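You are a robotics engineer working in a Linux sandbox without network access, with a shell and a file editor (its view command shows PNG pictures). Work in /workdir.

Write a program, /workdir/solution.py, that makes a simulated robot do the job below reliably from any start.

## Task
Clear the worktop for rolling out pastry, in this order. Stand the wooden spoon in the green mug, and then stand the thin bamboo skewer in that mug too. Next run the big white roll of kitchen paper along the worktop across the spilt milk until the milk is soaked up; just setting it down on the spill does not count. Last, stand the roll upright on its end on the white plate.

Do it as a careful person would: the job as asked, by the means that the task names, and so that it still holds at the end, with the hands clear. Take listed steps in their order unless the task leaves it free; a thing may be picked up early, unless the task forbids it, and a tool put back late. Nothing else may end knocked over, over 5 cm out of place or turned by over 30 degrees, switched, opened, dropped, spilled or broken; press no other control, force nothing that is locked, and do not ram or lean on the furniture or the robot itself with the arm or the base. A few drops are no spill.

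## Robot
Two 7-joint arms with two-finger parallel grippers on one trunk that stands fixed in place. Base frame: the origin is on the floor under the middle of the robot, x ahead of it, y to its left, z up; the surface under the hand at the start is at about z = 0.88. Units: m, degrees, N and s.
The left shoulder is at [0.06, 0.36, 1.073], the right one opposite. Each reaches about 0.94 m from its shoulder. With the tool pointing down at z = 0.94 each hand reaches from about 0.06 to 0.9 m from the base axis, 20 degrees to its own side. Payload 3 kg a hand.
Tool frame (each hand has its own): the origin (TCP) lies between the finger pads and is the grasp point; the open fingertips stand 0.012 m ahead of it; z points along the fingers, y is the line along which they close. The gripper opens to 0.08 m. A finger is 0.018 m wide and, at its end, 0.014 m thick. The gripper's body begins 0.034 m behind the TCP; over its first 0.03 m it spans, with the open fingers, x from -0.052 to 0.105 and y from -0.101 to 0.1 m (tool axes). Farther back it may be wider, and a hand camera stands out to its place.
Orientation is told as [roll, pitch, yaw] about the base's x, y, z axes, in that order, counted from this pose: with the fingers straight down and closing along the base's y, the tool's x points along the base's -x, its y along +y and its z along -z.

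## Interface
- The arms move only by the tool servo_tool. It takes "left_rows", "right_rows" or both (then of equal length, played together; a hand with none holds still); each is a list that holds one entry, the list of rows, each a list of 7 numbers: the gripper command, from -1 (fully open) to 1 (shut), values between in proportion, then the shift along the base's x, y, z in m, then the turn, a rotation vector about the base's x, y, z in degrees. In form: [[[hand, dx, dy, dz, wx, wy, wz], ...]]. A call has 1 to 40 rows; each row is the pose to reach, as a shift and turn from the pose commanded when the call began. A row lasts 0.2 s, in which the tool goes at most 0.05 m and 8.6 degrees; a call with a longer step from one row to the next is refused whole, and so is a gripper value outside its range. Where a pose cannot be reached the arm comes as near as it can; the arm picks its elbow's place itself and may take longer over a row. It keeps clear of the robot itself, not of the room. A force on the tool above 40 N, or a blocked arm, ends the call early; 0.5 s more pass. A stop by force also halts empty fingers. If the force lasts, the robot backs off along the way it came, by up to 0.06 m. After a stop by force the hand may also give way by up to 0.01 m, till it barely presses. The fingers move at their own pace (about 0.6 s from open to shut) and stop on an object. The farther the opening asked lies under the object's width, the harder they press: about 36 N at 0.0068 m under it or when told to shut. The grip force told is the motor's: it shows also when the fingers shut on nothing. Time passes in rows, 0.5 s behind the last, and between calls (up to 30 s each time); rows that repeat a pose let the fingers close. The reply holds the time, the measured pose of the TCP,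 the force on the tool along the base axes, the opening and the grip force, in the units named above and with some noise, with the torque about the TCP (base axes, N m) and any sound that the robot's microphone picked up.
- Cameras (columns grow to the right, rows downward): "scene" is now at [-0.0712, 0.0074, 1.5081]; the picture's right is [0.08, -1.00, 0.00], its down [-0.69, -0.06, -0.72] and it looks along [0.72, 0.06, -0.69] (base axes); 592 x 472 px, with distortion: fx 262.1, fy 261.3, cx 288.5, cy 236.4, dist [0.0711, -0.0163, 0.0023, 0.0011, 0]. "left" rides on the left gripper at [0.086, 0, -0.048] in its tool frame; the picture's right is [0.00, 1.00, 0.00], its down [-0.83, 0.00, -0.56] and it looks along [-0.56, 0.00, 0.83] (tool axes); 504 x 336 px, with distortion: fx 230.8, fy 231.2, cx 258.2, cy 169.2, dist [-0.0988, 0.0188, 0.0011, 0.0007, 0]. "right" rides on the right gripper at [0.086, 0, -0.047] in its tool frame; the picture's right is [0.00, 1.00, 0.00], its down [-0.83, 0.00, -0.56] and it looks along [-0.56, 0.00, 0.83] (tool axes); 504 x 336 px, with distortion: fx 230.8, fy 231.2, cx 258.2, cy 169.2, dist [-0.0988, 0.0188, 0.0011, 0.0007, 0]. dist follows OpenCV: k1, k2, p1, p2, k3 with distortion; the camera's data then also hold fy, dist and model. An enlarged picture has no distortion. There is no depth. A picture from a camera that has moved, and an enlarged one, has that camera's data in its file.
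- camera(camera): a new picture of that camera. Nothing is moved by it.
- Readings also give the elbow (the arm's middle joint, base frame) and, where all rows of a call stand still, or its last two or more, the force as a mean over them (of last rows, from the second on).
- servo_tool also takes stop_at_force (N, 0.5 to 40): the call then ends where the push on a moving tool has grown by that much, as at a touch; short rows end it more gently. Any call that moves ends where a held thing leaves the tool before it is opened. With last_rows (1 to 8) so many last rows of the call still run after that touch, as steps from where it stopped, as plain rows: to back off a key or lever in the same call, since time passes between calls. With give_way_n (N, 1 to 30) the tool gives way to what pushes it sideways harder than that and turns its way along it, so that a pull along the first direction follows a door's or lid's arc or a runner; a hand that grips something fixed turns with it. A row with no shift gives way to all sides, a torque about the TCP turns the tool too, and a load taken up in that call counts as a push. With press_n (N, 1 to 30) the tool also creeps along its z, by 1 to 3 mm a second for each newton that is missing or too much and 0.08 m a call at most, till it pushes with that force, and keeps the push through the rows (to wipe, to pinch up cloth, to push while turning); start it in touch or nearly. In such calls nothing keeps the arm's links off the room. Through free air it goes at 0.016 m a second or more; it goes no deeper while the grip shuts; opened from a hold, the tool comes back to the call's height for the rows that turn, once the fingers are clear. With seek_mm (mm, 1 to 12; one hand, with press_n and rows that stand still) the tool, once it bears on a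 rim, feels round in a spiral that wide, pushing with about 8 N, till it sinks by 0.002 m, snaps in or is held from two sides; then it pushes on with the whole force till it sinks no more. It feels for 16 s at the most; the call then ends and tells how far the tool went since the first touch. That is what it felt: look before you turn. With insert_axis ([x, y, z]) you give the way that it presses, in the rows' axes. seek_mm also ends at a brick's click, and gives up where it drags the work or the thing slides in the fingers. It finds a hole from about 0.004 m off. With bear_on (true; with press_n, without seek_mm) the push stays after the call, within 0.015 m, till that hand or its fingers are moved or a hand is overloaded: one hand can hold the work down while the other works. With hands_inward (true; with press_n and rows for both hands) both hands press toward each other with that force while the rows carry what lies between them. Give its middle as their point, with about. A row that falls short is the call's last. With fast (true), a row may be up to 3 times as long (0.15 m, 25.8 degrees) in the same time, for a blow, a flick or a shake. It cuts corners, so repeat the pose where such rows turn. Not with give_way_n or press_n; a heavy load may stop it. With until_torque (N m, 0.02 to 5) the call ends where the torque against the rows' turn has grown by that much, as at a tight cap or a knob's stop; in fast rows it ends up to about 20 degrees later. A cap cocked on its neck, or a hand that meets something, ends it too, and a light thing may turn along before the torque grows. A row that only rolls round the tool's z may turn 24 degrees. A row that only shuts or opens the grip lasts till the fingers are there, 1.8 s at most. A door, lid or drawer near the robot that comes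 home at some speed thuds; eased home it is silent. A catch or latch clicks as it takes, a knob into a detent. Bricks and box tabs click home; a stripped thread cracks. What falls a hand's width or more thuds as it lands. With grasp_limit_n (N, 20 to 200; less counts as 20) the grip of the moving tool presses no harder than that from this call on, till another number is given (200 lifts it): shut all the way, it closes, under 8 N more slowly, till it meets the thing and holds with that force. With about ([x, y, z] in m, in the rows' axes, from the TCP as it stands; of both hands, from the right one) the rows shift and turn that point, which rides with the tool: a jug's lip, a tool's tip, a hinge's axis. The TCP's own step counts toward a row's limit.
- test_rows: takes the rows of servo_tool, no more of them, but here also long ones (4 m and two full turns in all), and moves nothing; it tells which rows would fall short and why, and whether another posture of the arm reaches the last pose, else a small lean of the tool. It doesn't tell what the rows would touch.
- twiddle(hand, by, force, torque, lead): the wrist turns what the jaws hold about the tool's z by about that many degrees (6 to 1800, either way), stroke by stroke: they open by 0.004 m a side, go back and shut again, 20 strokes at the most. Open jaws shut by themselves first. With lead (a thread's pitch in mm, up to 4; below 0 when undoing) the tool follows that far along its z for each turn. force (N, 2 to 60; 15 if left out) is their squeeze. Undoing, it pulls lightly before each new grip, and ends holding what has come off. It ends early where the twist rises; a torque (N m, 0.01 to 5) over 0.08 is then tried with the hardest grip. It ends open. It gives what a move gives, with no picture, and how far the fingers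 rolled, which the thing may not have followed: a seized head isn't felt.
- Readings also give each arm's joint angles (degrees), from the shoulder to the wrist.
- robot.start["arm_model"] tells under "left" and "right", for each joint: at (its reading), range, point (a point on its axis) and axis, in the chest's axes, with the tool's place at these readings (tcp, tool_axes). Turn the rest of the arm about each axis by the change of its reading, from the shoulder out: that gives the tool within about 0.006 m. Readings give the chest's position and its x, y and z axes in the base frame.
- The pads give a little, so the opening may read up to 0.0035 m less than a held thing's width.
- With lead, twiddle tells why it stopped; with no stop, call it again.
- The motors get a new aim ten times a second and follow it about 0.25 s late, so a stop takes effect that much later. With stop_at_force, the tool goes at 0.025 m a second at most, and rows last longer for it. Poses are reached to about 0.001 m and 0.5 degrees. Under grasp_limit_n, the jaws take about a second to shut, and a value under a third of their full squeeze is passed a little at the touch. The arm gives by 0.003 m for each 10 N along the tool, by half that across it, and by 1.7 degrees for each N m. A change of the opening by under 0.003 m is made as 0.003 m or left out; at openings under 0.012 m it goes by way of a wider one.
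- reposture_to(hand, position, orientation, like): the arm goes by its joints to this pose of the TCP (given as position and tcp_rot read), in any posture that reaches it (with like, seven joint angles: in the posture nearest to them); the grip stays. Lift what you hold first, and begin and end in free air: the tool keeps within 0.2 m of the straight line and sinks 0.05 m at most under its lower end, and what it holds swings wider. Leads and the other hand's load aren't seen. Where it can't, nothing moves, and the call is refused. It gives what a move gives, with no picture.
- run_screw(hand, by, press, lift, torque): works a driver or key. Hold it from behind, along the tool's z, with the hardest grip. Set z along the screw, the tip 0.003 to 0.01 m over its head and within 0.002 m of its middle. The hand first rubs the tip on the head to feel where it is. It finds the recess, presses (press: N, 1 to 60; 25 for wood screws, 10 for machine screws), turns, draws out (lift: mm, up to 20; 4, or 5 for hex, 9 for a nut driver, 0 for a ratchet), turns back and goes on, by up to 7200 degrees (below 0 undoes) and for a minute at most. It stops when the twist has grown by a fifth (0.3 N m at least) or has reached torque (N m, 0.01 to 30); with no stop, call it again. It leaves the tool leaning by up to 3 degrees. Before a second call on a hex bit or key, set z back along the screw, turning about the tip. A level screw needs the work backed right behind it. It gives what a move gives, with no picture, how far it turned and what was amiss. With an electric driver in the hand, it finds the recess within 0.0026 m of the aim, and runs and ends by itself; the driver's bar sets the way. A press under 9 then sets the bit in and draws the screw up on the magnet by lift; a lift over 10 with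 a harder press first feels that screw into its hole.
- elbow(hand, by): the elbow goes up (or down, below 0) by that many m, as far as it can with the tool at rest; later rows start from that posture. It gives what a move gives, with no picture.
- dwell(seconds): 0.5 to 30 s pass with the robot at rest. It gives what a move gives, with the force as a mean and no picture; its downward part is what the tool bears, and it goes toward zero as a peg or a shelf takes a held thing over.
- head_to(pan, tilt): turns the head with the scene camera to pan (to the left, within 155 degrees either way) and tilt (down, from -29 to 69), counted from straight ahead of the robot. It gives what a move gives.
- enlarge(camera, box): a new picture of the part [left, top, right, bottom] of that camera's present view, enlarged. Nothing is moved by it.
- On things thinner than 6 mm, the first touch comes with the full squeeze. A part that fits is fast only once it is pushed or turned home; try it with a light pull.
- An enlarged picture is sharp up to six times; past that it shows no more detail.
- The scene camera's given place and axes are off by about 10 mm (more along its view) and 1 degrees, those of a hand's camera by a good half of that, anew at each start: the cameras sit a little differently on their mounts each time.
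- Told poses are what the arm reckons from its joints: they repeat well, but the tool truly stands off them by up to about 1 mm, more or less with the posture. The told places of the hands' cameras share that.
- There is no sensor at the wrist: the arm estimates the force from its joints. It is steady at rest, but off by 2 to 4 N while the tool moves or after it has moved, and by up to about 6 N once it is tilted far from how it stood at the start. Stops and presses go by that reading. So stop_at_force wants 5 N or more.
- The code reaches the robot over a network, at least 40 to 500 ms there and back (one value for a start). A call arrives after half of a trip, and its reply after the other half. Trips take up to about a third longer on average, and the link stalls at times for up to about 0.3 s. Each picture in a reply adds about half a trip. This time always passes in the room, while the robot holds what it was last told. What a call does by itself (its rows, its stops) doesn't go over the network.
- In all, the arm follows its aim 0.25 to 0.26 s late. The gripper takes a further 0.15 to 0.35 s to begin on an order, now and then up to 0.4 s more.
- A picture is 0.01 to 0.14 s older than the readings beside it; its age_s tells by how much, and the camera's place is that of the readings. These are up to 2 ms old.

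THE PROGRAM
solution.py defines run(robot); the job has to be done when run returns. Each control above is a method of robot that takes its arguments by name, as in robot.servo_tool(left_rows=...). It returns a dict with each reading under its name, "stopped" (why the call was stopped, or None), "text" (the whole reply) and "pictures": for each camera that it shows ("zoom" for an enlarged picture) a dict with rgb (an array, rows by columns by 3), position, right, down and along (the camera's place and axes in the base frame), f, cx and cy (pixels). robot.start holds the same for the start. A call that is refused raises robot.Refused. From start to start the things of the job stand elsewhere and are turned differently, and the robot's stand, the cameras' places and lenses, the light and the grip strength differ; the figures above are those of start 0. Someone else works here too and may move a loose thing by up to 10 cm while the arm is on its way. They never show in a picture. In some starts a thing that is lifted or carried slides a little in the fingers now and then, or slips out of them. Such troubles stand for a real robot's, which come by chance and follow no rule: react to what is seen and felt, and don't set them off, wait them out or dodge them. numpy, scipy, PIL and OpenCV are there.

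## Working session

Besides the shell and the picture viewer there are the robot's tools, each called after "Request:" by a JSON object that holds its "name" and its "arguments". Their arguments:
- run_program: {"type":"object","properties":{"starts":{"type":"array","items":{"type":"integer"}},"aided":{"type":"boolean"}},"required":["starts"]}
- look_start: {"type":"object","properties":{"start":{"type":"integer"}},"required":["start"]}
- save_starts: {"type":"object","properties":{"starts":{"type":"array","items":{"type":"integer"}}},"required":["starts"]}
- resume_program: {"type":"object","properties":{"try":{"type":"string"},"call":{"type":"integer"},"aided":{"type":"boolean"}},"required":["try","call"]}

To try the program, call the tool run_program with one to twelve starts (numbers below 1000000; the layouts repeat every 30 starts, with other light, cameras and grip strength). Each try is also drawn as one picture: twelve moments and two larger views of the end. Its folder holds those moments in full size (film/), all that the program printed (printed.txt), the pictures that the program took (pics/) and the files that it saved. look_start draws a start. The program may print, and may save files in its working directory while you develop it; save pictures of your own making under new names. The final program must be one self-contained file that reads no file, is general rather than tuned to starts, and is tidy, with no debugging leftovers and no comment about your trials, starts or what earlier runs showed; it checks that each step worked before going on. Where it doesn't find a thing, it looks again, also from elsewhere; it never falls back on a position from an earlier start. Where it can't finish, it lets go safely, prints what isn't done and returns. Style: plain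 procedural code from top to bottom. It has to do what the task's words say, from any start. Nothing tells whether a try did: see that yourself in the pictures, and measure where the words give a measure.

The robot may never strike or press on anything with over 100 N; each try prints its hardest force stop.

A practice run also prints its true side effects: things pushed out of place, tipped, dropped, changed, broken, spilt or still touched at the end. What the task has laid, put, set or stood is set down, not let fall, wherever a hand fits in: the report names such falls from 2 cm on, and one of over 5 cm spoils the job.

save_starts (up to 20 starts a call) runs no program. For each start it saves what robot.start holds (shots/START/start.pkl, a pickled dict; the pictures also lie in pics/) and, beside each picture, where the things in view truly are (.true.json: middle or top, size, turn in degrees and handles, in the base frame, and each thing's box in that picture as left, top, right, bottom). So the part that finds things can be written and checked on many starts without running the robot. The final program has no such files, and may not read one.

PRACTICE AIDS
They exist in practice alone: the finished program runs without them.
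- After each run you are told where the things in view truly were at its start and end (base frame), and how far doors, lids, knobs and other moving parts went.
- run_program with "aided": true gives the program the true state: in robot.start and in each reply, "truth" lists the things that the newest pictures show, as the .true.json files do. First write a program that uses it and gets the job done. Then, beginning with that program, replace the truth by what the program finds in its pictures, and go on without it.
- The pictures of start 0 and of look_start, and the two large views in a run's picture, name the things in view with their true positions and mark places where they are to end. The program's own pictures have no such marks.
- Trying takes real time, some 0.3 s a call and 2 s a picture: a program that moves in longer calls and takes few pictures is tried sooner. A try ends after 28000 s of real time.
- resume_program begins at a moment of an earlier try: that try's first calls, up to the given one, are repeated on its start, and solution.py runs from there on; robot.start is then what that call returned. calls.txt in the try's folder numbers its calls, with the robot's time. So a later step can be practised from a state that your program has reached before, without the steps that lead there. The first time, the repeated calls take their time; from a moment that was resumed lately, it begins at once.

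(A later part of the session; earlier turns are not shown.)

```bash
cd /workdir; cat src/c_sticks.py src/d_map.py src/e_robot.py
```

```text
# ---------------------------------------------------------------- the spoon and the skewer in pictures

def stick_marks(pic, colours, seen, thing, spoon=None):
    """Cells (about a millimetre each) that show the spoon or the skewer, and cells that could show it."""
    warmth = blur(colours[..., 0] - colours[..., 2], 1)
    wood = seen & is_wood(colours) & (opened(warmth, 3) > darkness(pic))
    if thing == "spoon":
        return wood, seen
    seen = seen & ~(grow(opened(wood, 4), 2) if spoon is None else spoon)
    return seen & (warmth - opened(warmth, 5) > 8), seen


def longest_line(marks, length, through=None):
    """Middle and direction of the best marked stretch of this length, in cells."""
    cells = np.argwhere(marks).astype(float)
    size = int(np.hypot(*marks.shape)) + 10
    best = (-1, None, None)
    for angle in np.arange(0, 180, 1.0):
        along, across = heading(angle)[:2], heading(angle + 90)[:2]
        filled = np.zeros((2 * size // 3 + 1, 2 * size // 8 + 1), np.float32)
        filled[((cells @ across + size) / 3).astype(int), ((cells @ along + size) / 8).astype(int)] = 1
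        run = cv2.blur(filled, (int(length / 8), 1), borderType=cv2.BORDER_CONSTANT)
        run -= 0.5 * (np.roll(run, 11, 0) + np.roll(run, -11, 0))
        if through is not None:
            run[np.abs(np.arange(len(run)) * 3 + 1.5 - size - through @ across) > 14] = -1
        i, j = np.unravel_index(run.argmax(), run.shape)
        if run[i, j] > best[0]:
            best = (run[i, j], (i * 3 + 1.5 - size) * across + (j * 8 + 4 - size) * along, along)
    return best[1:]


def see_stick(pic, thing, grid, through=None, expected=None, hidden=False):
    """The two ends of a stick that lies in the plane of a millimetre grid (a spoon's bowl last), and how much shows.

    Where given, it has to pass through one point, and in doubt its middle is taken to be at the expected one."""
    corner, axes = grid[0, 0], np.array([grid[1, 0], grid[0, 1]]) - grid[0, 0]
    through, expected = [None if point is None else 1e6 * axes @ (point - corner) for point in (through, expected)]
    colours, seen = sample(pic, grid)
    marks, seen = stick_marks(pic, colours, seen & ~np.asarray(hidden), thing)
    length = int(LENGTH[thing] * 1000)
    if marks.sum() < 100:
        return None, 0.0
    middle, along = longest_line(marks, length, through)
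    cells = np.argwhere(marks).astype(float)
    for band in (30, 27, 27) if thing == "spoon" else (5, 4, 3):
        offsets = cells - middle
        near = cells[(np.abs(offsets @ along) < 0.6 * length) & (np.abs(offsets @ [-along[1], along[0]]) < band)]
        if len(near) < 50:
            return None, 0.0
        along = np.linalg.eigh(np.cov(near.T))[1][:, 1]
        middle = near.mean(0) + along * ((middle - near.mean(0)) @ along)
    steps, sides = np.arange(-length, length + 1), np.arange(-30, 31)
    strip = (middle + steps[:, None, None] * along + sides[None, :, None] * np.array([-along[1], along[0]])).astype(np.float32)
    marks, seen = [cv2.remap(m.astype(np.uint8), strip[..., 1], strip[..., 0], cv2.INTER_NEAREST) for m in (marks, seen)]
    hit, known = marks[:, 28:33].any(1), seen[:, 26:35].all(1)
    score = np.convolve(np.where(hit, 1.0, -0.5 * known), np.ones(length), "valid")
    merit = score if expected is None else score - 0.6 * np.abs(steps[:len(score)] + length / 2 - (expected - middle) @ along)
    first = int(np.flatnonzero(merit > merit.max() - 0.75).mean())
    ends = middle + np.outer(steps[[first, first + length - 1]], along)
    if thing == "spoon":
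        bulge = ((marks.sum(1) - 28.0) * known)[first:first + length]
        if bulge[15:60].sum() > bulge[-60:-15].sum():
            ends = ends[::-1]
    return corner + ends @ axes, score[first] / length


def find_lying(pics, thing, area=WITHIN_REACH, least=0.62, through=None):
    """The ends of a stick that lies on the worktop, from the picture that shows it best, or None."""
    grid = level_grid(area, TOP + (0.007 if thing == "spoon" else 0.002), 0.001)
    best, merit = None, 0.0
    for pic in pics:
        ends, share = see_stick(pic, thing, grid, through)
        if share > least:
            sight = unit(eye(pic)[0] - ends.mean(0))
            if share + 0.2 * sight[2] > merit:
                best, merit = ends, share + 0.2 * sight[2]
    return best


def find_held(pics, thing, position, rotation):
    """Foot and upward direction, in tool axes, of the stick between the pads, or None."""
    down, ahead = np.meshgrid(np.arange(-0.1, 0.33, 0.001), np.arange(-0.2, 0.2, 0.001), indexing="ij")
    grid = position - down[..., None] * rotation[:, 0] + ahead[..., None] * rotation[:, 2]
    grip, middle = position + 0.008 * rotation[:, 2], position + rotation @ (S["held"][0] + LENGTH[thing] / 2 * S["held"][1])
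    best, merit = None, 0.25
    for pic in pics:
        if abs(unit(eye(pic)[0] - position) @ rotation[:, 1]) > 0.3:
            ends, share = see_stick(pic, thing, grid, grip, middle, np.abs(down) < 0.016)
            if share > merit:
                best, merit = (ends - position) @ rotation, share
    if best is None:
        return None
    foot, top = best[np.argsort(best[:, 0])]
    return (foot, unit(top - foot)) if np.linalg.norm(foot) < LENGTH[thing] + 0.01 else None


def find_standing(pics, thing, mug, spoon=None):
    """Foot and top of a stick that the pictures show standing in the mug, or None. The spoon may hide the skewer in most."""
    spots = level_grid(around((0, 0), MUG_INNER), 0, 0.003)
    room = MUG_INNER - (0.005 if thing == "spoon" else 0)
    feet, mouths = [s[apart(s, (0, 0)) < room] for s in (spots[1::2, 1::2], spots)]
    foot = np.repeat(at(mug, MUG_FLOOR) + feet, len(mouths), 0)
    way = np.tile(mug + mouths, (len(feet), 1)) - foot
    way /= np.linalg.norm(way, axis=1, keepdims=True)
    points = foot[:, None] + way[:, None] * np.linspace(0.1, LENGTH[thing] - 0.012, 14)[None, :, None]
    scores = []
    for pic in pics:
        origin, axes = eye(pic)
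        centre = mug + 0.06 * UP
        grid = centre + np.moveaxis(np.mgrid[-250:251, -250:251], 0, -1) * 0.001 @ axes[:2]
        shaft = None if spoon is None else np.abs((grid - origin) @ unit(np.cross(*(spoon - origin)))) < SHAFT
        marks, seen = stick_marks(pic, *sample(pic, grid), thing, shaft)
        evidence = blur(np.where(grow(marks, 1), 1.0, -0.5 * seen), 1.2)
        rays = (points - origin) @ axes.T
        middle = (centre - origin) @ axes.T
        cells = 250 + 1000 * (rays[..., :2] * middle[2] / np.maximum(rays[..., 2:], 1e-3) - middle[:2])
        cells = np.clip(cells, 0, 500).round().astype(int)
        scores.append(evidence[cells[..., 0], cells[..., 1]].mean(1))
    scores = np.sort(scores, 0)
    total = scores.sum(0) + scores[-2]
    best = total > total.max() - 0.05
    log("standing", thing, scores[:, total.argmax()]); S["dbg"] = scores[:, total.argmax()]  #DBG
    shown = scores[-2, best].mean() > 0.5 if thing == "spoon" else scores[-1, best].mean() > 0.1
    return foot[best].mean(0) + np.outer([0, LENGTH[thing]], unit(way[best].mean(0))) if shown else None


# ---------------------------------------------------------------- the worktop from above

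MAP_STEP = 0.004
MAP = level_grid(WORK_AREA, TOP, MAP_STEP)


def on_map(layer, points):
    cells = ((np.asarray(points)[..., :2] - MAP[0, 0, :2]) / MAP_STEP).round().astype(int)
    return layer[np.clip(cells[..., 0], 0, MAP.shape[0] - 1), np.clip(cells[..., 1], 0, MAP.shape[1] - 1)]


def off_segment(points, start, end):
    """Level distance of points from a straight stretch."""
    offset, way = points[..., :2] - start[..., :2], end[..., :2] - start[..., :2]
    share = np.clip((offset * way).sum(-1) / np.maximum((way * way).sum(-1), 1e-12), 0, 1)
    return np.linalg.norm(offset - share[..., None] * way, axis=-1)


def behind(pic, points, top, radius):
    """Which points an upright cylinder hides in a picture."""
    origin = eye(pic)[0]
    share = np.clip((top[2] - points[..., 2:]) / (origin[2] - points[..., 2:]), 0, 1)
    return off_segment(top, points, points + share * (origin - points)) < radius


def worktop_views(pics):
    """Per picture: the map's colours in units of the bare worktop's grey, and the cells in plain sight."""
    colours, plain = [], []
    for pic in pics:
        shown, seen = sample(pic, MAP)
        seen &= ~behind(pic, MAP, S["roll"], ROLL_RADIUS + 0.005) & ~behind(pic, MAP, S["mug"], MUG_RADIUS + 0.004)
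        if pic["camera"] != "scene":
            seen &= project(pic, MAP)[..., 1] < pic["cy"] + 0.25 * pic["f"]     # the fingers fill the rest
        colours.append(shown / darkness(pic))
        plain.append(seen)
    return np.array(colours), np.array(plain)


def milky_cells(pics):
    """Cells that look like milk in most pictures that show them, and cells that any picture shows."""
    colours, plain = worktop_views(pics)
    grey = colours.mean(3)
    white = plain & (grey > 3) & (colours[..., 0] - colours[..., 2] < 0.12 * grey)
    return white.sum(0) > 0.6 * plain.sum(0), plain.any(0)


def find_handle(pics):
    """Level direction of the mug's handle, which is a paler green than its body."""
    angles = np.arange(0, 360, 5)
    bow = ((0.055, 0.076), (0.066, 0.068), (0.072, 0.05), (0.066, 0.032))
    points = np.array([[at(S["mug"], TOP + z) + r * heading(angle) for r, z in bow] for angle in angles])
    votes = np.zeros(len(angles))
    for pic in pics:
        colours, seen = sample(pic, points)
        pale = (colours[..., 1] > 1.12 * colours[..., ::2].max(2) + 3) & ~is_green(colours)
        votes += (pale & seen).sum(1) ** 2
    return heading(angles[(votes + np.roll(votes, 1) + np.roll(votes, -1)).argmax()])


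def map_worktop(pics):
    """Note the front edge, the spilt milk and the things that stand in the way."""
    colours, plain = worktop_views([pic for pic in pics if eye(pic)[0][0] > 0.5])
    bare = (plain & (colours.mean(3) < 2.2)).sum(0) > 0.55 * plain.sum(0)
    middle = plain.any(0) & (np.abs(MAP[..., 1] - 0.15) < 0.5)
    front = ((bare & middle).sum(1) - 0.4 * middle.sum(1))[MAP[:, 0, 0] < 0.72]
    S["edge"] = MAP[np.cumsum(front).argmin() + 1, 0, 0]

    milky = milky_cells(pics)[0] & (MAP[..., 0] > S["edge"]) & (apart(MAP, S["plate"]) > PLATE_RADIUS + 0.01)
    count, labels = cv2.connectedComponents(milky.astype(np.uint8))
    sizes = np.bincount(labels[milky & (MAP[..., 0] < 0.9) & (np.abs(MAP[..., 1] - 0.1) < 0.4)], minlength=count)
    S["milk"] = milky & (labels == sizes.argmax())
    S["spill"] = grow(S["milk"], 4)

    known = grow(S["milk"], 2) | (MAP[..., 0] < S["edge"] + 0.015)
    for thing, radius in (("mug", 0.085), ("roll", ROLL_RADIUS + 0.015), ("plate", PLATE_RADIUS + 0.02)):
        known |= apart(MAP, S[thing]) < radius
    for thing, radius in (("spoon", 0.035), ("skewer", 0.012)):
        known |= off_segment(MAP, *S[thing]) < radius
    colours, plain = worktop_views(pics)
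    S["clutter"] = ((plain & (colours.mean(3) > 1.8)).sum(0) > 0.75 * plain.sum(0)) & (plain.sum(0) > 2) & ~known
    S["handle"] = find_handle(pics)
    return S["milk"].sum() * MAP_STEP ** 2 > 0.002


# ---------------------------------------------------------------- moving and looking

SHOULDER = {"left": np.array([0.06, 0.36, 1.073]), "right": np.array([0.06, -0.36, 1.073])}
SIDE = {"left": 1, "right": -1}
REACH = 0.708               # from shoulder to wrist, a little short of the stretched arm
CRUISE = TOP + 0.33         # at this height the fingers pass over the roll and the standing spoon
FINGERTIPS = 0.012          # ahead of the tool's origin
FINGERS_DOWN = np.diag([-1.0, 1.0, -1.0])

# Hand, place, yaw and pitch from which its camera overlooks the worktop; the last of each hand is where it waits.
VIEWPOINTS = [("right", (0.62, -0.15, 1.27), 0, 0), ("right", (0.64, -0.14, 1.25), -60, 0),
              ("right", (0.6, -0.2, 1.25), 150, 0), ("right", (0.64, -0.2, 1.25), 70, 0),
              ("right", (0.66, -0.36, 1.27), 60, -15),
              ("left", (0.62, 0.25, 1.22), 0, 0), ("left", (0.66, 0.25, 1.21), 90, 0),
              ("left", (0.68, 0.25, 1.21), -90, 0), ("left", (0.66, 0.3, 1.21), -150, 0),
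              ("left", (0.6, 0.42, 1.24), -60, -10)]


def wrist(yaw, pitch=0):
    """Tool axes: fingers down with the camera facing toward yaw, then raised by pitch with the camera on top."""
    return turn(UP, yaw) @ turn([0, 1, 0], pitch) @ FINGERS_DOWN


def act(name, **arguments):
    """Call a control and keep its readings; a refused move counts as one that was stopped."""
    try:
        reply = getattr(S["robot"], name)(**arguments)
    except S["robot"].Refused as refusal:
        log("REFUSED", name, refusal)  #DBG
        return dict(S["now"], stopped=str(refusal), text="")
    if "left_position" in reply:
        S["now"] = reply
    return reply


def pose(hand):
    angles = S["now"][hand + "_tcp_rot"]
    return np.array(S["now"][hand + "_position"]), Rotation.from_euler("xyz", angles, degrees=True).as_matrix() @ FINGERS_DOWN


def opening(hand):
    return S["now"][hand + "_opening"]


def spare_reach(hand, position, rotation):
    offset = position - 0.207 * rotation[:, 2] - SHOULDER[hand]
    along = offset @ rotation[:, 2]
    return REACH - np.hypot(along, np.linalg.norm(offset - np.multiply.outer(along, rotation[:, 2]), axis=-1) - 0.088)


def drawn_in(hand, position, rotation):
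    """The position, moved toward the shoulder as far as the arm needs."""
    for _ in range(60):
        if spare_reach(hand, position, rotation) < 0:
            position = position + 0.005 * unit(at(SHOULDER[hand] - position, 0))
    return position


def twist(hand, position, yaw):
    """A yaw as the last joint has to take it: from the arm's own direction, within that joint's single turn."""
    return wrap(SIDE[hand] * (yaw - azimuth(position - SHOULDER[hand])) + 18) - 18


def strain(hand, position, rotation):
    """By how much a pose asks too much of the arm's length or of its last joint; nought if it is comfortable."""
    offset, spare = position - 0.207 * rotation[:, 2] - SHOULDER[hand], spare_reach(hand, position, rotation)
    span = REACH - spare
    slope = 12 + np.degrees(np.arccos(min(1, (span ** 2 + 0.0475) / (0.786 * span))))
    forearm = turn(np.cross(UP, offset), slope) @ offset @ rotation
    return max(0, -spare) + max(0, SIDE[hand] * azimuth(-forearm) - 100) / 1000


def move(hand, *waypoints, step=0.03, level=False, **options):
    """Lead the tool through (position, rotation) waypoints; level keeps height and attitude. False if it was stopped."""
    position, rotation = pose(hand)
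    path = []
    for goal, facing in waypoints:
        yaw, new_yaw = azimuth(rotation[:, 1]) - 90, azimuth(facing[:, 1]) - 90
        swing = wrap(new_yaw - yaw)
        if abs(swing) > 25:
            wanted = SIDE[hand] * (twist(hand, goal, new_yaw) - twist(hand, position, yaw))
            swing += 360 * round((wanted - swing) / 360)
        rest = Rotation.from_matrix(turn(UP, -swing) @ facing @ rotation.T).as_rotvec(degrees=True)
        count = int(max(np.linalg.norm(goal - position) / step, (abs(swing) + np.linalg.norm(rest)) / min(7.5, 400 * step))) + 1
        path += [(position + (goal - position) * share,
                  turn(UP, swing * share) @ Rotation.from_rotvec(rest * share, degrees=True).as_matrix() @ rotation)
                 for share in np.arange(1, count + 1) / count]
        position, rotation = goal, facing
    path.append(path[-1])
    for first in range(0, len(path), 22):
        position, rotation = pose(hand)
        rows = np.array([[S["grip"][hand], *(p - position), *Rotation.from_matrix(r @ rotation.T).as_rotvec(degrees=True)]
                         for p, r in path[first:first + 22]])
        if level:
            rows[:, 3:] = 0
        reply = act("servo_tool", **{hand + "_rows": [rows.tolist()]}, **options)
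        trace(hand, reply)  #DBG
        if reply["stopped"] or "out of reach" in reply["text"]:
            return False
    return True


def shift(hand, by, **options):
    position, rotation = pose(hand)
    return move(hand, (position + by, rotation), **options)


def touch_down(hand, height, step):
    """Lower the tool until it bears, as is expected at this height. The force reading is noisy: a stop above it is tried again."""
    position, rotation = pose(hand)
    for _ in range(3):
        move(hand, (at(position, height - 0.004), rotation), step=step, stop_at_force=5)
        if pose(hand)[0][2] < height + 0.0015:
            break


def travel(hand, goal, facing):
    """Go up, point the fingers down, go across above everything, and down to the goal."""
    position, rotation = pose(hand)
    goal = np.array(goal, float)
    yaw = azimuth(rotation[:, 1]) - 90
    if rotation[2, 2] > -0.9:
        yaw -= SIDE[hand] * max(0, twist(hand, position, yaw) - 90)
    corners = [(position, rotation), (position, wrist(yaw)), (goal, facing)]
    high = [(drawn_in(hand, at(p, max(p[2], CRUISE)), r), r) for p, r in corners]
    return move(hand, *high, (drawn_in(hand, goal, facing), facing), step=0.04)


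def set_fingers(hand, width, force=200):
    S["grip"][hand] = float(np.clip(1 - width / 0.04, -1, 1))
    reply = act("servo_tool", **{hand + "_rows": [[[S["grip"][hand], 0, 0, 0, 0, 0, 0]] * 3]}, grasp_limit_n=force)
    trace(hand, reply)  #DBG


def raise_elbow(hand):
    """Turning far round swings the elbow aside; bring it back over the arm."""
    position, elbow = pose(hand)[0], np.array(S["now"][hand + "_elbow"])
    if off_segment(elbow, 2 * SHOULDER[hand] - position, position) > 0.07:
        act("elbow", hand=hand, by=0.1)


def park(hand):
    """Take the empty hand to where it waits, with the arm in its plain posture."""
    place, yaw, pitch = [view[1:] for view in VIEWPOINTS if view[0] == hand][-1]
    arrived = np.linalg.norm(pose(hand)[0] - place) < 0.01 or travel(hand, place, wrist(yaw, pitch))
    if pose(hand)[0][2] > CRUISE - 0.03 and not (arrived and abs(S["now"][hand + "_joint angles"][2]) < 30):
        plain = [-SIDE[hand] * azimuth(place - SHOULDER[hand]), 10, 0, 90, 0, 90, twist(hand, np.array(place), yaw)]
        reply = act("reposture_to", hand=hand, position=list(place), orientation=[0, pitch, yaw], like=[float(q) for q in plain])
        trace(hand, reply)  #DBG


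def snap(camera):
    S["picture"][camera] = dict(act("camera", camera=camera)["pictures"][camera], camera=camera)
    return S["picture"][camera]


def closeup(points, margin):
    """An enlarged scene picture of these points and what is within the margin of them."""
    whole = S["picture"]["scene"]
    corners = np.array(np.meshgrid(*[[-margin, margin]] * 2, 0)).reshape(3, -1).T @ eye(whole)[1]
    uv = project(whole, np.reshape(points, (-1, 1, 3)) + corners).reshape(-1, 2)
    size = np.array(whole["rgb"].shape[1::-1])
    low = np.clip(uv.min(0), 0, size - 24)
    box = [int(v) for v in (*low, *np.clip(uv.max(0), low + 24, size))]
    return dict(act("enlarge", camera="scene", box=box)["pictures"]["zoom"], camera="scene", dark=darkness(whole))


def overview():
    """The left and the right half of the worktop, enlarged."""
    return [closeup([[x, y, TOP] for x in (0.5, 1.0) for y in half], 0.04) for half in ((0.1, 0.8), (-0.5, 0.25))]


def search(finder):
    """Look from one viewpoint after another with the empty hands, until the finder makes something of the pictures."""
    pics = overview() + [snap(hand) for hand in HANDS]
    found = finder(pics)
    for hand in HANDS:
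        if found is None and S["grip"][hand] < 1:
            park(hand)
    for hand, place, *angles in VIEWPOINTS[::-1]:
        if found is None and max(S["grip"].values()) < 1:
            travel(hand, place, wrist(*angles))
            pics = pics[-3:] + [snap(hand)]
            found = finder(pics)
            park(hand)
    return found


def locate(thing, cameras=(), rises=(0,)):
    """Look anew for the mug, the roll or the plate, first near its last place. True if it was found."""
    place, margin = S[thing], 0.24 if thing == "plate" else 0.18
    pics = [closeup(place, margin)] + [snap(camera) for camera in cameras]
    found = find_round(pics, thing, place[2], around(place, margin + 0.04), rises)
    if found is None:
        found = search(lambda more: find_round(more, thing, place[2], WORK_AREA, rises))
    log("locate", thing, found, None if found is None else round(1000 * apart(found, place), 1))  #DBG
    if found is not None:
        S[thing] = found
    return found is not None


def survey():
    """Look over the worktop from all viewpoints, calibrate the cameras and find everything."""
    pics = overview() + [S["picture"][hand] for hand in HANDS]
    for hand, place, *angles in VIEWPOINTS:
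        travel(hand, place, wrist(*angles))
        pics.append(snap(hand))
    keep("survey", pics)  #DBG
    balance_white(pics)
    if not calibrate(pics):
        return False
    for thing, z in (("mug", MUG_RIM), ("roll", TOP + ROLL_HEIGHT), ("plate", PLATE_RIM)):
        S[thing] = find_round(pics, thing, z)
    for thing in LENGTH:
        S[thing] = find_lying(pics, thing)
    log("survey", {k: S[k] for k in ("mug", "roll", "plate", "spoon", "skewer")})  #DBG
    return all(S[thing] is not None for thing in ("mug", "roll", "plate", *LENGTH)) and map_worktop(pics)
```

```bash
cd /workdir; cat src/f_stand.py
```

```text
# ---------------------------------------------------------------- standing the spoon and the skewer in the mug

GRIP_AT = {"spoon": 0.224, "skewer": 0.165}                  # from the foot
GRIP_WIDTH = {"spoon": (0.006, 0.018), "skewer": (0.0012, 0.006)}
GRIP_FORCE = {"spoon": 200, "skewer": 20}
AJAR = {"spoon": 0.026, "skewer": 0.016}                     # opening with which the fingers come down
SAG = {"spoon": 28, "skewer": 5}                             # degrees by which it may droop in the fingers
LEAN = {"spoon": 24, "skewer": 8}                            # degrees at which it is let go in the mug
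FOOT_CLEAR = 0.025                                           # an upright stick is carried with its foot so low
GRIPPER = level_grid((-0.055, 0.11, -0.105, 0.11), 0, 0.006) # outline of the gripper's body, in tool axes
FINGERS = level_grid((-0.012, 0.013, -0.028, 0.029), 0, 0.004)


def holding_stick(thing):
    return S["grip"]["left"] == 1 and GRIP_WIDTH[thing][0] < opening("left") < GRIP_WIDTH[thing][1]


def tall_things(points):
    """How far the points are, seen from above, from the roll, the mug and a spoon standing in it."""
    room = np.minimum(apart(points, S["roll"]) - ROLL_RADIUS, apart(points, S["mug"]) - MUG_RADIUS)
    if "spoon" in S["standing"]:
        room = np.minimum(room, off_segment(points, *(at(S["mug"], 0) + S["standing"]["spoon"])))
    return room


def hovering(point, facing):
    position, rotation = pose("left")
    return apart(position, point) < 0.03 and rotation[:, 0] @ facing[:, 0] > 0.95 and position[2] < TOP + 0.15


def plan_grasp(thing):
    """Grasp point, tool axes, length that sticks out on the side away from the camera, and whether that is a spoon's handle."""
    options = []
    for backward, (top, foot) in enumerate((S[thing], S[thing][::-1])):
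        yaw, backward = azimuth(foot - top), backward and thing == "spoon"
        for length in np.arange(0.2 if backward else LENGTH[thing] - 0.015, 0.08, -0.01):
            point = at(foot - length * heading(yaw), TOP)
            turned = twist("left", point, yaw)
            askew = np.clip(turned, -190, 112) - turned
            facing = wrist(yaw + askew)
            body, fingers = point + GRIPPER @ facing.T, point + FINGERS @ facing.T
            crowded = on_map(S["clutter"], body).mean()
            if thing == "spoon" and crowded > 0.005:        # leaning back lifts the gripper over the utensils there
                facing = turn(np.cross(point - SHOULDER["left"], UP), 6) @ facing
            blocked = (60 * (tall_things(body) < 0.008).mean() ** 0.5 + 15 * on_map(S["clutter"], fingers).mean() ** 0.5
                       + 10 * (spare_reach("left", point, facing) < 0) + (askew / 7) ** 2
                       + 2.5 * sum(apart(point, missed) < 0.015 for missed in S["missed"]))
            awkward = (2 * crowded + 0.8 * (point[0] < S["edge"] + 0.012) + 0.2 * on_map(S["spill"], point)
                       + abs(turned - 90) / 900 - 0.15 * hovering(point, facing))
            detour = 8 * abs(GRIP_AT[thing] - length) if ready_grip(thing, length, backward) else 1.2 + abs(length - LENGTH[thing] / 2)
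            options.append((blocked + awkward + detour, point, facing, length, backward))
    return min(options, key=lambda option: option[0])[1:]


def ready_grip(thing, length, backward):
    """Whether the stick can go into the mug with this grip; with any other it is first laid out at the front."""
    return abs(length - GRIP_AT[thing]) < 0.025 and not backward


def locate_lying(thing):
    """Look anew for the lying stick, first near its last place. True if it was found."""
    middle = S[thing].mean(0)
    found = find_lying([snap("left"), closeup(middle, 0.22)], thing, around(middle, 0.28))
    if found is None:
        found = search(lambda pics: find_lying(pics, thing))
    log("lying", thing, found)  #DBG
    if found is not None:
        S[thing] = found
    return found is not None


def reach_for_stick(thing):
    """Bring the open left hand down over the lying stick, looking again from above it and from close by."""
    set_fingers("left", AJAR[thing])
    for _ in range(6):
        point, facing, length, _ = plan = plan_grasp(thing)
        if not hovering(point, facing):
            travel("left", point + 0.12 * UP, facing)
        else:
            move("left", (point + 0.11 * UP, facing), step=0.012)
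            if move("left", (point + 0.035 * UP, facing), step=0.005, stop_at_force=10):
                ends = find_lying([snap("left")], thing, around(point, 0.26), 0.25, point)
                log("low look", ends, plan[2:])  #DBG
                farther = point + min(0.06, LENGTH[thing] - length - 0.012) * facing[:, 0]
                if ends is not None and off_segment(point, *ends) < 0.005 and off_segment(farther, *ends) < 0.015:
                    return plan
            else:
                S["missed"].append(point)
            move("left", (point + 0.12 * UP, facing), step=0.015)
        if not locate_lying(thing):
            break
    S["missed"].append(point)
    return None


def pick_stick(thing):
    """Take the stick up with the fingertips on the worktop. True if it is in the hand, ready to go into the mug."""
    plan = reach_for_stick(thing)
    if plan is None:
        return False
    point, facing, length, backward = plan
    if move("left", (point + 0.017 * UP, facing), step=0.004, stop_at_force=8):
        touch_down("left", TOP + (FINGERTIPS if point[0] > S["edge"] + 0.012 else FINGERTIPS + 0.0045), 0.001)
        if pose("left")[0][2] < TOP + FINGERTIPS + GRIP_WIDTH[thing][1] / 2:       # else a finger stands on something
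            set_fingers("left", 0, GRIP_FORCE[thing])
    if not holding_stick(thing):
        S["missed"].append(point)
        return False
    S["held"] = np.array([-length, 0, 0.01]), np.array([1.0, 0, 0])
    return bring_to_front(thing, -90 if backward else 90) and ready_grip(thing, length, backward)


def front_pose(thing, yaw, height):
    """The tool pose that holds the level stick with its middle over the free front strip of the worktop."""
    middle = np.array([S["edge"] + 0.115, 0.44, height])
    return middle + (S["held"][0][0] + 0.45 * LENGTH[thing]) * heading(yaw), wrist(yaw)


def bring_to_front(thing, yaw):
    """Lift the level stick, carry it to the front strip and turn it there about its middle to this yaw."""
    position, rotation = pose("left")
    first, low = azimuth(rotation[:, 1]) - 90, TOP + 0.06 + 0.8 * GRIP_AT[thing] * np.sin(np.radians(SAG[thing]))
    there = front_pose(thing, first, low)[0]
    swing = twist("left", there, yaw) - twist("left", position, first)
    outline = np.vstack([GRIPPER[::4, ::4].reshape(-1, 3), np.linspace(S["held"][0], 0, 12)])
    swept = np.linspace(position, there, 12)[:, None] + outline @ rotation.T
    height = CRUISE if tall_things(swept).min() < 0 or position[0] > S["edge"] + 0.27 else low
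    turning = [front_pose(thing, angle, low) for angle in first + np.linspace(0, swing, int(abs(swing) / 20) + 2)]
    return (move("left", (position + 0.02 * UP, rotation), step=0.007)
            and move("left", (drawn_in("left", at(position, height), rotation), rotation), (at(there, height), wrist(first)), *turning)
            and holding_stick(thing))


def approach_yaw(thing):
    """The yaw in which the level hand comes to the mug: from the front left, clear of the roll and of the spoon."""
    spot, options = S["mug"] + entry_spot(thing), []
    for aside in range(15, 80, 5):
        yaw = azimuth(S["mug"] - SHOULDER["left"]) - aside + 180
        body = S["mug"] + level_grid((0.06, 0.3, -0.11, 0.11), 0, 0.01) @ turn(UP, yaw).T
        tight = max(0, 0.04 - tall_things(body[apart(body, S["mug"]) > 0.09]).min())
        effort = strain("left", *stick_pose(spot + 0.035 * UP, yaw)) + strain("left", *rest_pose(thing, yaw, LEAN[thing] / 3))
        options.append((abs(aside - 42) / 1000 + 3 * tight + 5 * effort, yaw))
    return min(options)[1]


def measure_held(thing):
    """Look at the stick in the left hand and note how it sits in the fingers."""
    position, rotation = pose("left")
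    pics = [closeup([position, position - LENGTH[thing] * rotation[:, 0]], 0.07)]
    held = find_held(pics, thing, position, rotation)
    if held is None:
        held = find_held([snap("right")], thing, position, rotation)
    log("held", thing, held)  #DBG
    if held is not None:
        S["held"] = held
    return held is not None


def stick_pose(foot, yaw, lean=0):
    """The tool pose that puts the held stick's foot there, with the stick upright or leaning away from the hand."""
    offset, way = S["held"]
    facing = wrist(yaw, 90 - lean + np.degrees(np.arctan2(way[2], way[0])))
    return foot - facing @ offset, facing


def rest_pose(thing, yaw, lean, above=0):
    """The tool pose with the stick's foot on the mug's floor; the spoon's foot goes to the near side as it leans."""
    foot = at(S["mug"] + entry_spot(thing), MUG_FLOOR + above)
    return stick_pose(foot + (thing == "spoon") * 0.02 * lean / LEAN[thing] * heading(yaw), yaw, lean)


def raise_stick(thing):
    """Swing the stick upright over the front strip, with its foot close over the worktop."""
    raise_elbow("left")
    place, yaw, length = pose("left")[0], approach_yaw(thing), -S["held"][0][0]
    rising = [(at(place, max(place[2], TOP + FOOT_CLEAR + length * np.sin(np.radians(min(90, pitch + SAG[thing]))))),
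               wrist(90 + wrap(yaw - 90) * pitch / 90, pitch)) for pitch in (15, 30, 45, 60, 75, 90)]
    return move("left", *rising) and holding_stick(thing)


def entry_spot(thing):
    """Where the foot goes down into the mug, from the mug's axis: the skewer takes the widest gap beside the spoon."""
    if thing == "spoon":
        return np.zeros(3)
    spots = level_grid(around((0, 0), MUG_INNER), 0, 0.001).reshape(-1, 3)
    foot, top = S["standing"]["spoon"]
    room = MUG_INNER - apart(spots, (0, 0))
    for along in np.arange(0, 0.2, 0.005):
        width = max(0.007, 0.023 * np.sqrt(max(0, 1 - ((along - 0.038) / 0.038) ** 2)))
        room = np.minimum(room, apart(spots, foot + along * unit(top - foot)) - width)
    return spots[(room - 0.03 * spots[:, 0]).argmax()]


def held_foot():
    position, rotation = pose("left")
    return position + rotation @ S["held"][0]


def bring_over_mug(thing):
    """Carry the upright stick low to the mug, hold its foot just over the mouth, and see that it is there."""
    for _ in range(5):
        foot, goal, yaw = held_foot(), S["mug"] + entry_spot(thing) + 0.035 * UP, approach_yaw(thing)
        beside = foot + max(0, apart(foot, S["mug"]) - 0.115) * unit(at(S["mug"] - foot, 0))
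        if on_map(grow(S["clutter"], 8), np.linspace(foot, beside, 30)).any():
            beside = foot
        if not move("left", *(stick_pose(point, yaw) for point in (beside, at(beside, goal[2]), goal))):
            return False
        if not (holding_stick(thing) and locate("mug", ["right"]) and measure_held(thing)):
            return False
        if np.linalg.norm(held_foot() - (S["mug"] + entry_spot(thing) + 0.035 * UP)) < 0.012:
            return True
    return False


def lower_into_mug(thing):
    """Stand the held stick on the mug's floor and lean it toward where it will rest. False if it is not there."""
    if not (raise_stick(thing) and locate("mug", ["right"])):
        return False
    measure_held(thing)
    for _ in range(3):
        if not bring_over_mug(thing):
            return False
        mug, spot, yaw = S["mug"], S["mug"] + entry_spot(thing), approach_yaw(thing)
        move("left", stick_pose(spot + 0.02 * UP, yaw), step=0.008)
        entered = move("left", stick_pose(spot - 0.03 * UP, yaw), step=0.005, stop_at_force=7)
        if entered and locate("mug", ["right"]) and apart(S["mug"], mug) < 0.008:
            lean = min(range(LEAN[thing], -1, -4), key=lambda angle: strain("left", *rest_pose(thing, yaw, angle)))
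            if thing == "skewer":
                move("left", rest_pose(thing, yaw, 0, 0.003), rest_pose(thing, yaw, lean, 0.003), step=0.005, stop_at_force=9)
            elif move("left", stick_pose(spot - 0.06 * UP, yaw), rest_pose(thing, yaw, lean, 0.008), step=0.005, stop_at_force=9):
                move("left", rest_pose(thing, yaw, lean, -0.006), step=0.002, stop_at_force=5)
            log("foot", held_foot() - at(S["mug"], MUG_FLOOR), "lean", lean, "yaw", yaw)  #DBG
            if holding_stick(thing) and held_foot()[2] < MUG_FLOOR + 0.018:
                return True
        if not holding_stick(thing):
            return False
        move("left", stick_pose(spot - 0.05 * UP, yaw), stick_pose(spot + 0.04 * UP, yaw), step=0.008)
        measure_held(thing)
    return False


def back_away(thing):
    """Open the left hand, only a little if its fingers are down on the worktop, and draw it back from the stick."""
    way = pose("left")[1][:, 2]
    set_fingers("left", AJAR[thing] if way[2] < -0.9 else 0.04)
    shift("left", -0.11 * way + 0.01 * UP, step=0.015)


def stands_in_mug(thing, let_go_in_mug=False):
    """Look whether the stick stands in the mug, and note how."""
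    if not locate("mug", HANDS):
        return False
    pics = [closeup(S["mug"] + 0.05 * UP, 0.19), S["picture"]["left"], S["picture"]["right"]]
    keep("stand_%s_%d" % (thing, S["now"]["time"]), (pics, S["mug"], S["mount"], S["tint"]))  #DBG
    found = {"spoon": find_standing(pics, "spoon", S["mug"])}
    if thing == "skewer":
        found["skewer"] = find_standing(pics, "skewer", S["mug"], found["spoon"])
    S["standing"].update({stick: ends - at(S["mug"], 0) for stick, ends in found.items() if ends is not None})
    log("stands", thing, None if found[thing] is None else S["standing"][thing])  #DBG
    if found[thing] is None and thing == "skewer" and let_go_in_mug:
        return find_lying(overview() + pics[1:], thing) is None     # if it lies nowhere, the spoon hides it
    return found[thing] is not None


def lay_stick_down(thing):
    """Lay the stick that is in the hand on the free front strip of the worktop."""
    position, rotation = pose("left")
    if rotation[2, 2] > -0.9:
        place, height = front_pose(thing, 90, TOP + 0.15), max(position[2], MUG_RIM + 0.03 - S["held"][0][0])
        move("left", (at(position, height), rotation), (at(place[0], height), rotation), (at(place[0], height), place[1]), place)
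    position, rotation = pose("left")
    move("left", (at(position, TOP + 0.06), rotation), step=0.012)
    touch_down("left", TOP + FINGERTIPS + 0.007, 0.004)


def stand_in_mug(thing):
    """Stand the spoon or the skewer in the mug; if it gets away, find it and take it up again."""
    S["missed"] = []
    for _ in range(12):
        picked = pick_stick(thing)
        placed = picked and lower_into_mug(thing)
        log("attempt", thing, picked, placed)  #DBG
        if holding_stick(thing) and not placed:
            lay_stick_down(thing)
        over_mug = picked and apart(held_foot(), S["mug"]) < MUG_RADIUS
        back_away(thing)
        standing = over_mug and stands_in_mug(thing)
        park("left")
        if standing or over_mug and stands_in_mug(thing, True):
            return True
        if not locate_lying(thing):
            return False
    return False
```

```bash
cd /workdir; cat src/g_roll.py src/h_run.py
```

```text
# ---------------------------------------------------------------- the roll

WALL = 0.0375               # from the roll's axis to the middle of its wall, where the fingers take it
GRIP_DEPTH = 0.028          # of the tool's origin under the roll's top
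SOAKS = 0.05                # radius within which the roll's end surely takes up milk
DROPS = 1e-4                # so much milk (m^2) counts as a few drops


def holding_roll(hand):
    return S["grip"][hand] == 1 and 0.02 < opening(hand) < 0.042


def roll_reach(hand, centres, side=None):
    """Spare reach of a hand that holds the roll standing at these places, on the given side or on its own."""
    toward = (SHOULDER[hand] - centres) * [1, 1, 0]
    side = toward / np.linalg.norm(toward, axis=-1, keepdims=True) if side is None else side
    return spare_reach(hand, (centres + WALL * side) * [1, 1, 0] + (TOP + ROLL_HEIGHT - GRIP_DEPTH) * UP, FINGERS_DOWN)


def take_roll(hand):
    """Grip the roll's wall from above, one finger in its core. Gives the direction from its axis to the hand, or None."""
    for _ in range(5):
        set_fingers(hand, 0.052)
        side = unit(at(SHOULDER[hand] - S["roll"], 0))
        facing = wrist(wrap(2 * azimuth(side) + 180) / 2)
        above = S["roll"] + WALL * side + 0.05 * UP
        if apart(pose(hand)[0], above) > 0.015:
            travel(hand, above, facing)
        before = S["roll"]
        if not locate("roll", [hand]):
            return None
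        if apart(S["roll"], before) > 0.015:
            continue
        grip = S["roll"] + WALL * side
        move(hand, (grip + 0.02 * UP, facing), step=0.01)
        move(hand, (grip - GRIP_DEPTH * UP, facing), step=0.004, stop_at_force=8)
        if pose(hand)[0][2] < grip[2] - GRIP_DEPTH + 0.008:
            set_fingers(hand, 0)
            if holding_roll(hand):
                return side
        release_roll(hand)
    return None


def release_roll(hand):
    set_fingers(hand, 0.052)
    position, rotation = pose(hand)
    clear = position - (GRIP_DEPTH + 0.02) * rotation[:, 2]
    move(hand, (clear, rotation), step=0.008)
    move(hand, (drawn_in(hand, clear + 0.03 * UP, rotation), rotation), step=0.015)


def roll_room():
    """For each cell of the map, by how much the roll standing there would stay clear of everything."""
    room = cv2.distanceTransform((~S["clutter"]).astype(np.uint8), cv2.DIST_L2, 5) * MAP_STEP
    room = np.minimum(room, apart(MAP, S["mug"]) - MUG_RADIUS)
    room = np.minimum(room, off_segment(MAP, S["mug"], S["mug"] + 0.07 * S["handle"]) - 0.009)
    room = np.minimum(room, apart(MAP, S["plate"]) - PLATE_RADIUS)
    for thing, ends in S["standing"].items():
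        room = np.minimum(room, off_segment(MAP, *(at(S["mug"], 0) + ends)) - (0.01 if thing == "spoon" else -0.01))
    return np.minimum(room - ROLL_RADIUS - 0.007, MAP[..., 0] - S["edge"] - 0.05)


def straight_runs(room, start):
    """The places to which the roll can slide in a straight line."""
    goals = MAP[::2, ::2][(room > 0)[::2, ::2] & (apart(MAP[::2, ::2], start) < 0.4)]
    between = start + (goals - start)[:, None] * np.linspace(0, 1, 40)[None, :, None]
    return goals[on_map(room, between).min(1) > min(0, on_map(room, start)) - 0.002]


def plan_strokes(hand, side):
    """Corners of a path over the milk that ends where both hands reach the roll, and how many milky cells it covers."""
    room = np.minimum(roll_room(), roll_reach(hand, MAP, side))
    path, milk = [at(S["roll"], TOP)], MAP[grow(S["milk"], 2)]
    for _ in range(14):
        goals = straight_runs(room, path[-1])
        if len(milk) == 0 or len(goals) == 0:
            break
        goals = goals[apart(goals, milk.mean(0)) < apart(milk, milk.mean(0)).max() + SOAKS]
        covered = np.array([off_segment(milk, path[-1], goal) < SOAKS for goal in goals]).reshape(len(goals), len(milk))
        if not covered.any():
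            break
        best = (covered.sum(1) / (apart(goals, path[-1]) + 0.25)).argmax()
        path.append(goals[best])
        milk = milk[~covered[best]]
    rest = np.array([S["edge"] + 0.08, MAP[S["spill"]][:, 1].min() - 0.05, TOP])
    for _ in range(3):
        goals = straight_runs(room, path[-1])
        if len(goals):
            short = sum(np.maximum(0, 0.02 - roll_reach(either, goals)) for either in HANDS)
            goal = goals[(apart(goals, rest) + 10 * short + 3 * np.maximum(0, 0.02 - on_map(room, goals))).argmin()]
            if apart(goal, path[-1]) > 0.015:
                path.append(goal)
    return path[1:], S["milk"].sum() - on_map(S["milk"], milk).sum()


def wipe(hand):
    """Take the roll, run it along the worktop over the milk within this hand's reach and leave it standing."""
    side = take_roll(hand)
    if side is None:
        return False
    locate("mug", [other for other in HANDS if other != hand])
    path = plan_strokes(hand, side)[0]
    log("path", hand, np.array(path)[:, :2].tolist() if path else None)  #DBG
    height = pose(hand)[0][2]
    shift(hand, 0.003 * UP, step=0.002)
    touch_down(hand, height - 0.001, 0.002)
    for corner in path:
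        position, rotation = pose(hand)
        if not (holding_roll(hand) and move(hand, (at(corner + WALL * side, position[2]), rotation), step=0.014, level=True)):
            break
    S["roll"] = at(pose(hand)[0] - WALL * side, S["roll"][2])
    release_roll(hand)
    park(hand)
    return locate("roll", HANDS)


def look_at_milk():
    """Note what is left of the milk; a cell that no picture shows stays as it was unless the roll stands on it."""
    spill = MAP[S["spill"]]
    milky, shown = milky_cells([closeup(spill[::20], 0.03), snap("left"), snap("right")])
    S["milk"] = S["spill"] & np.where(shown, milky, S["milk"] & (apart(MAP, S["roll"]) > SOAKS))
    log("milk left cm2", S["milk"].sum() * MAP_STEP ** 2 * 1e4, "unseen", (S["milk"] & ~shown).sum())  #DBG
    return S["milk"].sum() * MAP_STEP ** 2


def soak_up_milk():
    """Wipe, with whichever hand gets at more of the milk, until no more than a few drops are left."""
    for _ in range(7):
        if not (locate("roll", HANDS) and locate("plate", ["right"])):
            return False
        merit = {}
        for hand in HANDS:
            if roll_reach(hand, S["roll"]) > 0.012:
                merit[hand] = plan_strokes(hand, unit(at(SHOULDER[hand] - S["roll"], 0)))[1]
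        hand = max(merit, key=merit.get) if merit else max(HANDS, key=lambda either: roll_reach(either, S["roll"]))
        log("merit", merit)  #DBG
        if len(merit) == 2 and merit[hand] == 0:
            break
        if not wipe(hand):
            return False
        if look_at_milk() < DROPS:
            return True
    return look_at_milk() < 6 * DROPS


def roll_pose(foot, side, upright, lean):
    """The tool pose that holds the roll with the middle of its lower end there, its top leaning toward the hand."""
    tilt = turn(np.cross(UP, side), lean)
    lift = ROLL_RADIUS * np.sin(np.radians(lean))
    return foot + lift * UP + tilt @ (WALL * side + (ROLL_HEIGHT - GRIP_DEPTH) * UP), tilt @ upright


def carry_to_plate(hand, side):
    """Lift the held roll just over the plate's rim, carry it to the middle and set it down there."""
    upright, height, lean = pose(hand)[1], PLATE_RIM + 0.014, 0
    while lean < 12 and spare_reach(hand, *roll_pose(at(S["plate"], height), side, upright, lean)) < 0:
        lean += 1
    carried = move(hand, roll_pose(at(S["roll"], height), side, upright, 0), step=0.01)
    for _ in range(3):
        target = S["plate"]
        carried = carried and move(hand, roll_pose(at(target, height), side, upright, lean), step=0.02)
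        if not (carried and holding_roll(hand) and locate("plate")) or apart(S["plate"], target) < 0.008:
            break
    if holding_roll(hand):
        floor = PLATE_WELL if apart(pose(hand)[0], S["plate"]) < PLATE_RADIUS else TOP
        touch_down(hand, roll_pose(at(target, floor), side, upright, lean)[0][2], 0.003)


def stand_roll_on_plate():
    """Set the roll down on the plate, and take it up again until it is seen standing in the middle."""
    for slack in (0.013, 0.013, 0.02, 0.03, 0.03):
        hand = max(HANDS, key=lambda either: roll_reach(either, S["plate"]))
        if roll_reach(hand, S["roll"]) < -0.005 and apart(S["roll"], S["plate"]) > PLATE_RADIUS:
            wipe(max(HANDS, key=lambda either: roll_reach(either, S["roll"])))
        side = take_roll(hand)
        if side is None:
            break
        carry_to_plate(hand, side)
        S["roll"] = at(pose(hand)[0] - WALL * side, PLATE_WELL + ROLL_HEIGHT)
        release_roll(hand)
        park(hand)
        if not (locate("plate", ["right"]) and locate("roll", HANDS, np.arange(-0.006, 0.021, 0.002))):
            return False
        if apart(S["roll"], S["plate"]) < slack:
            return True
    return apart(S["roll"], S["plate"]) < 0.03


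# ---------------------------------------------------------------- the job

def run(robot):
    S.clear()
    S.update(robot=robot, now=robot.start, standing={}, grip={hand: -1.0 for hand in HANDS},
             mount={camera: np.zeros(6) for camera in CAMERAS},
             tint={camera: np.ones(3, np.float32) for camera in CAMERAS},
             picture={camera: dict(robot.start["pictures"][camera], camera=camera) for camera in CAMERAS})
    steps = [("find the things on the worktop", lambda: survey() or survey()),
             ("stand the spoon in the mug", lambda: stand_in_mug("spoon")),
             ("stand the skewer in the mug", lambda: stand_in_mug("skewer")),
             ("soak up the milk", soak_up_milk),
             ("stand the roll on the plate", stand_roll_on_plate)]
    while steps and steps[0][1]():
        log("DONE", steps[0][0])  #DBG
        steps.pop(0)
    for hand in HANDS:
        park(hand)
    undone = [name for name, _ in steps]
    if not undone:
        undone = [f"keep the {thing} standing in the mug" for thing in LENGTH if not stands_in_mug(thing, True)]
    print("Not done: " + "; ".join(undone) if undone else "The job is done.")
```

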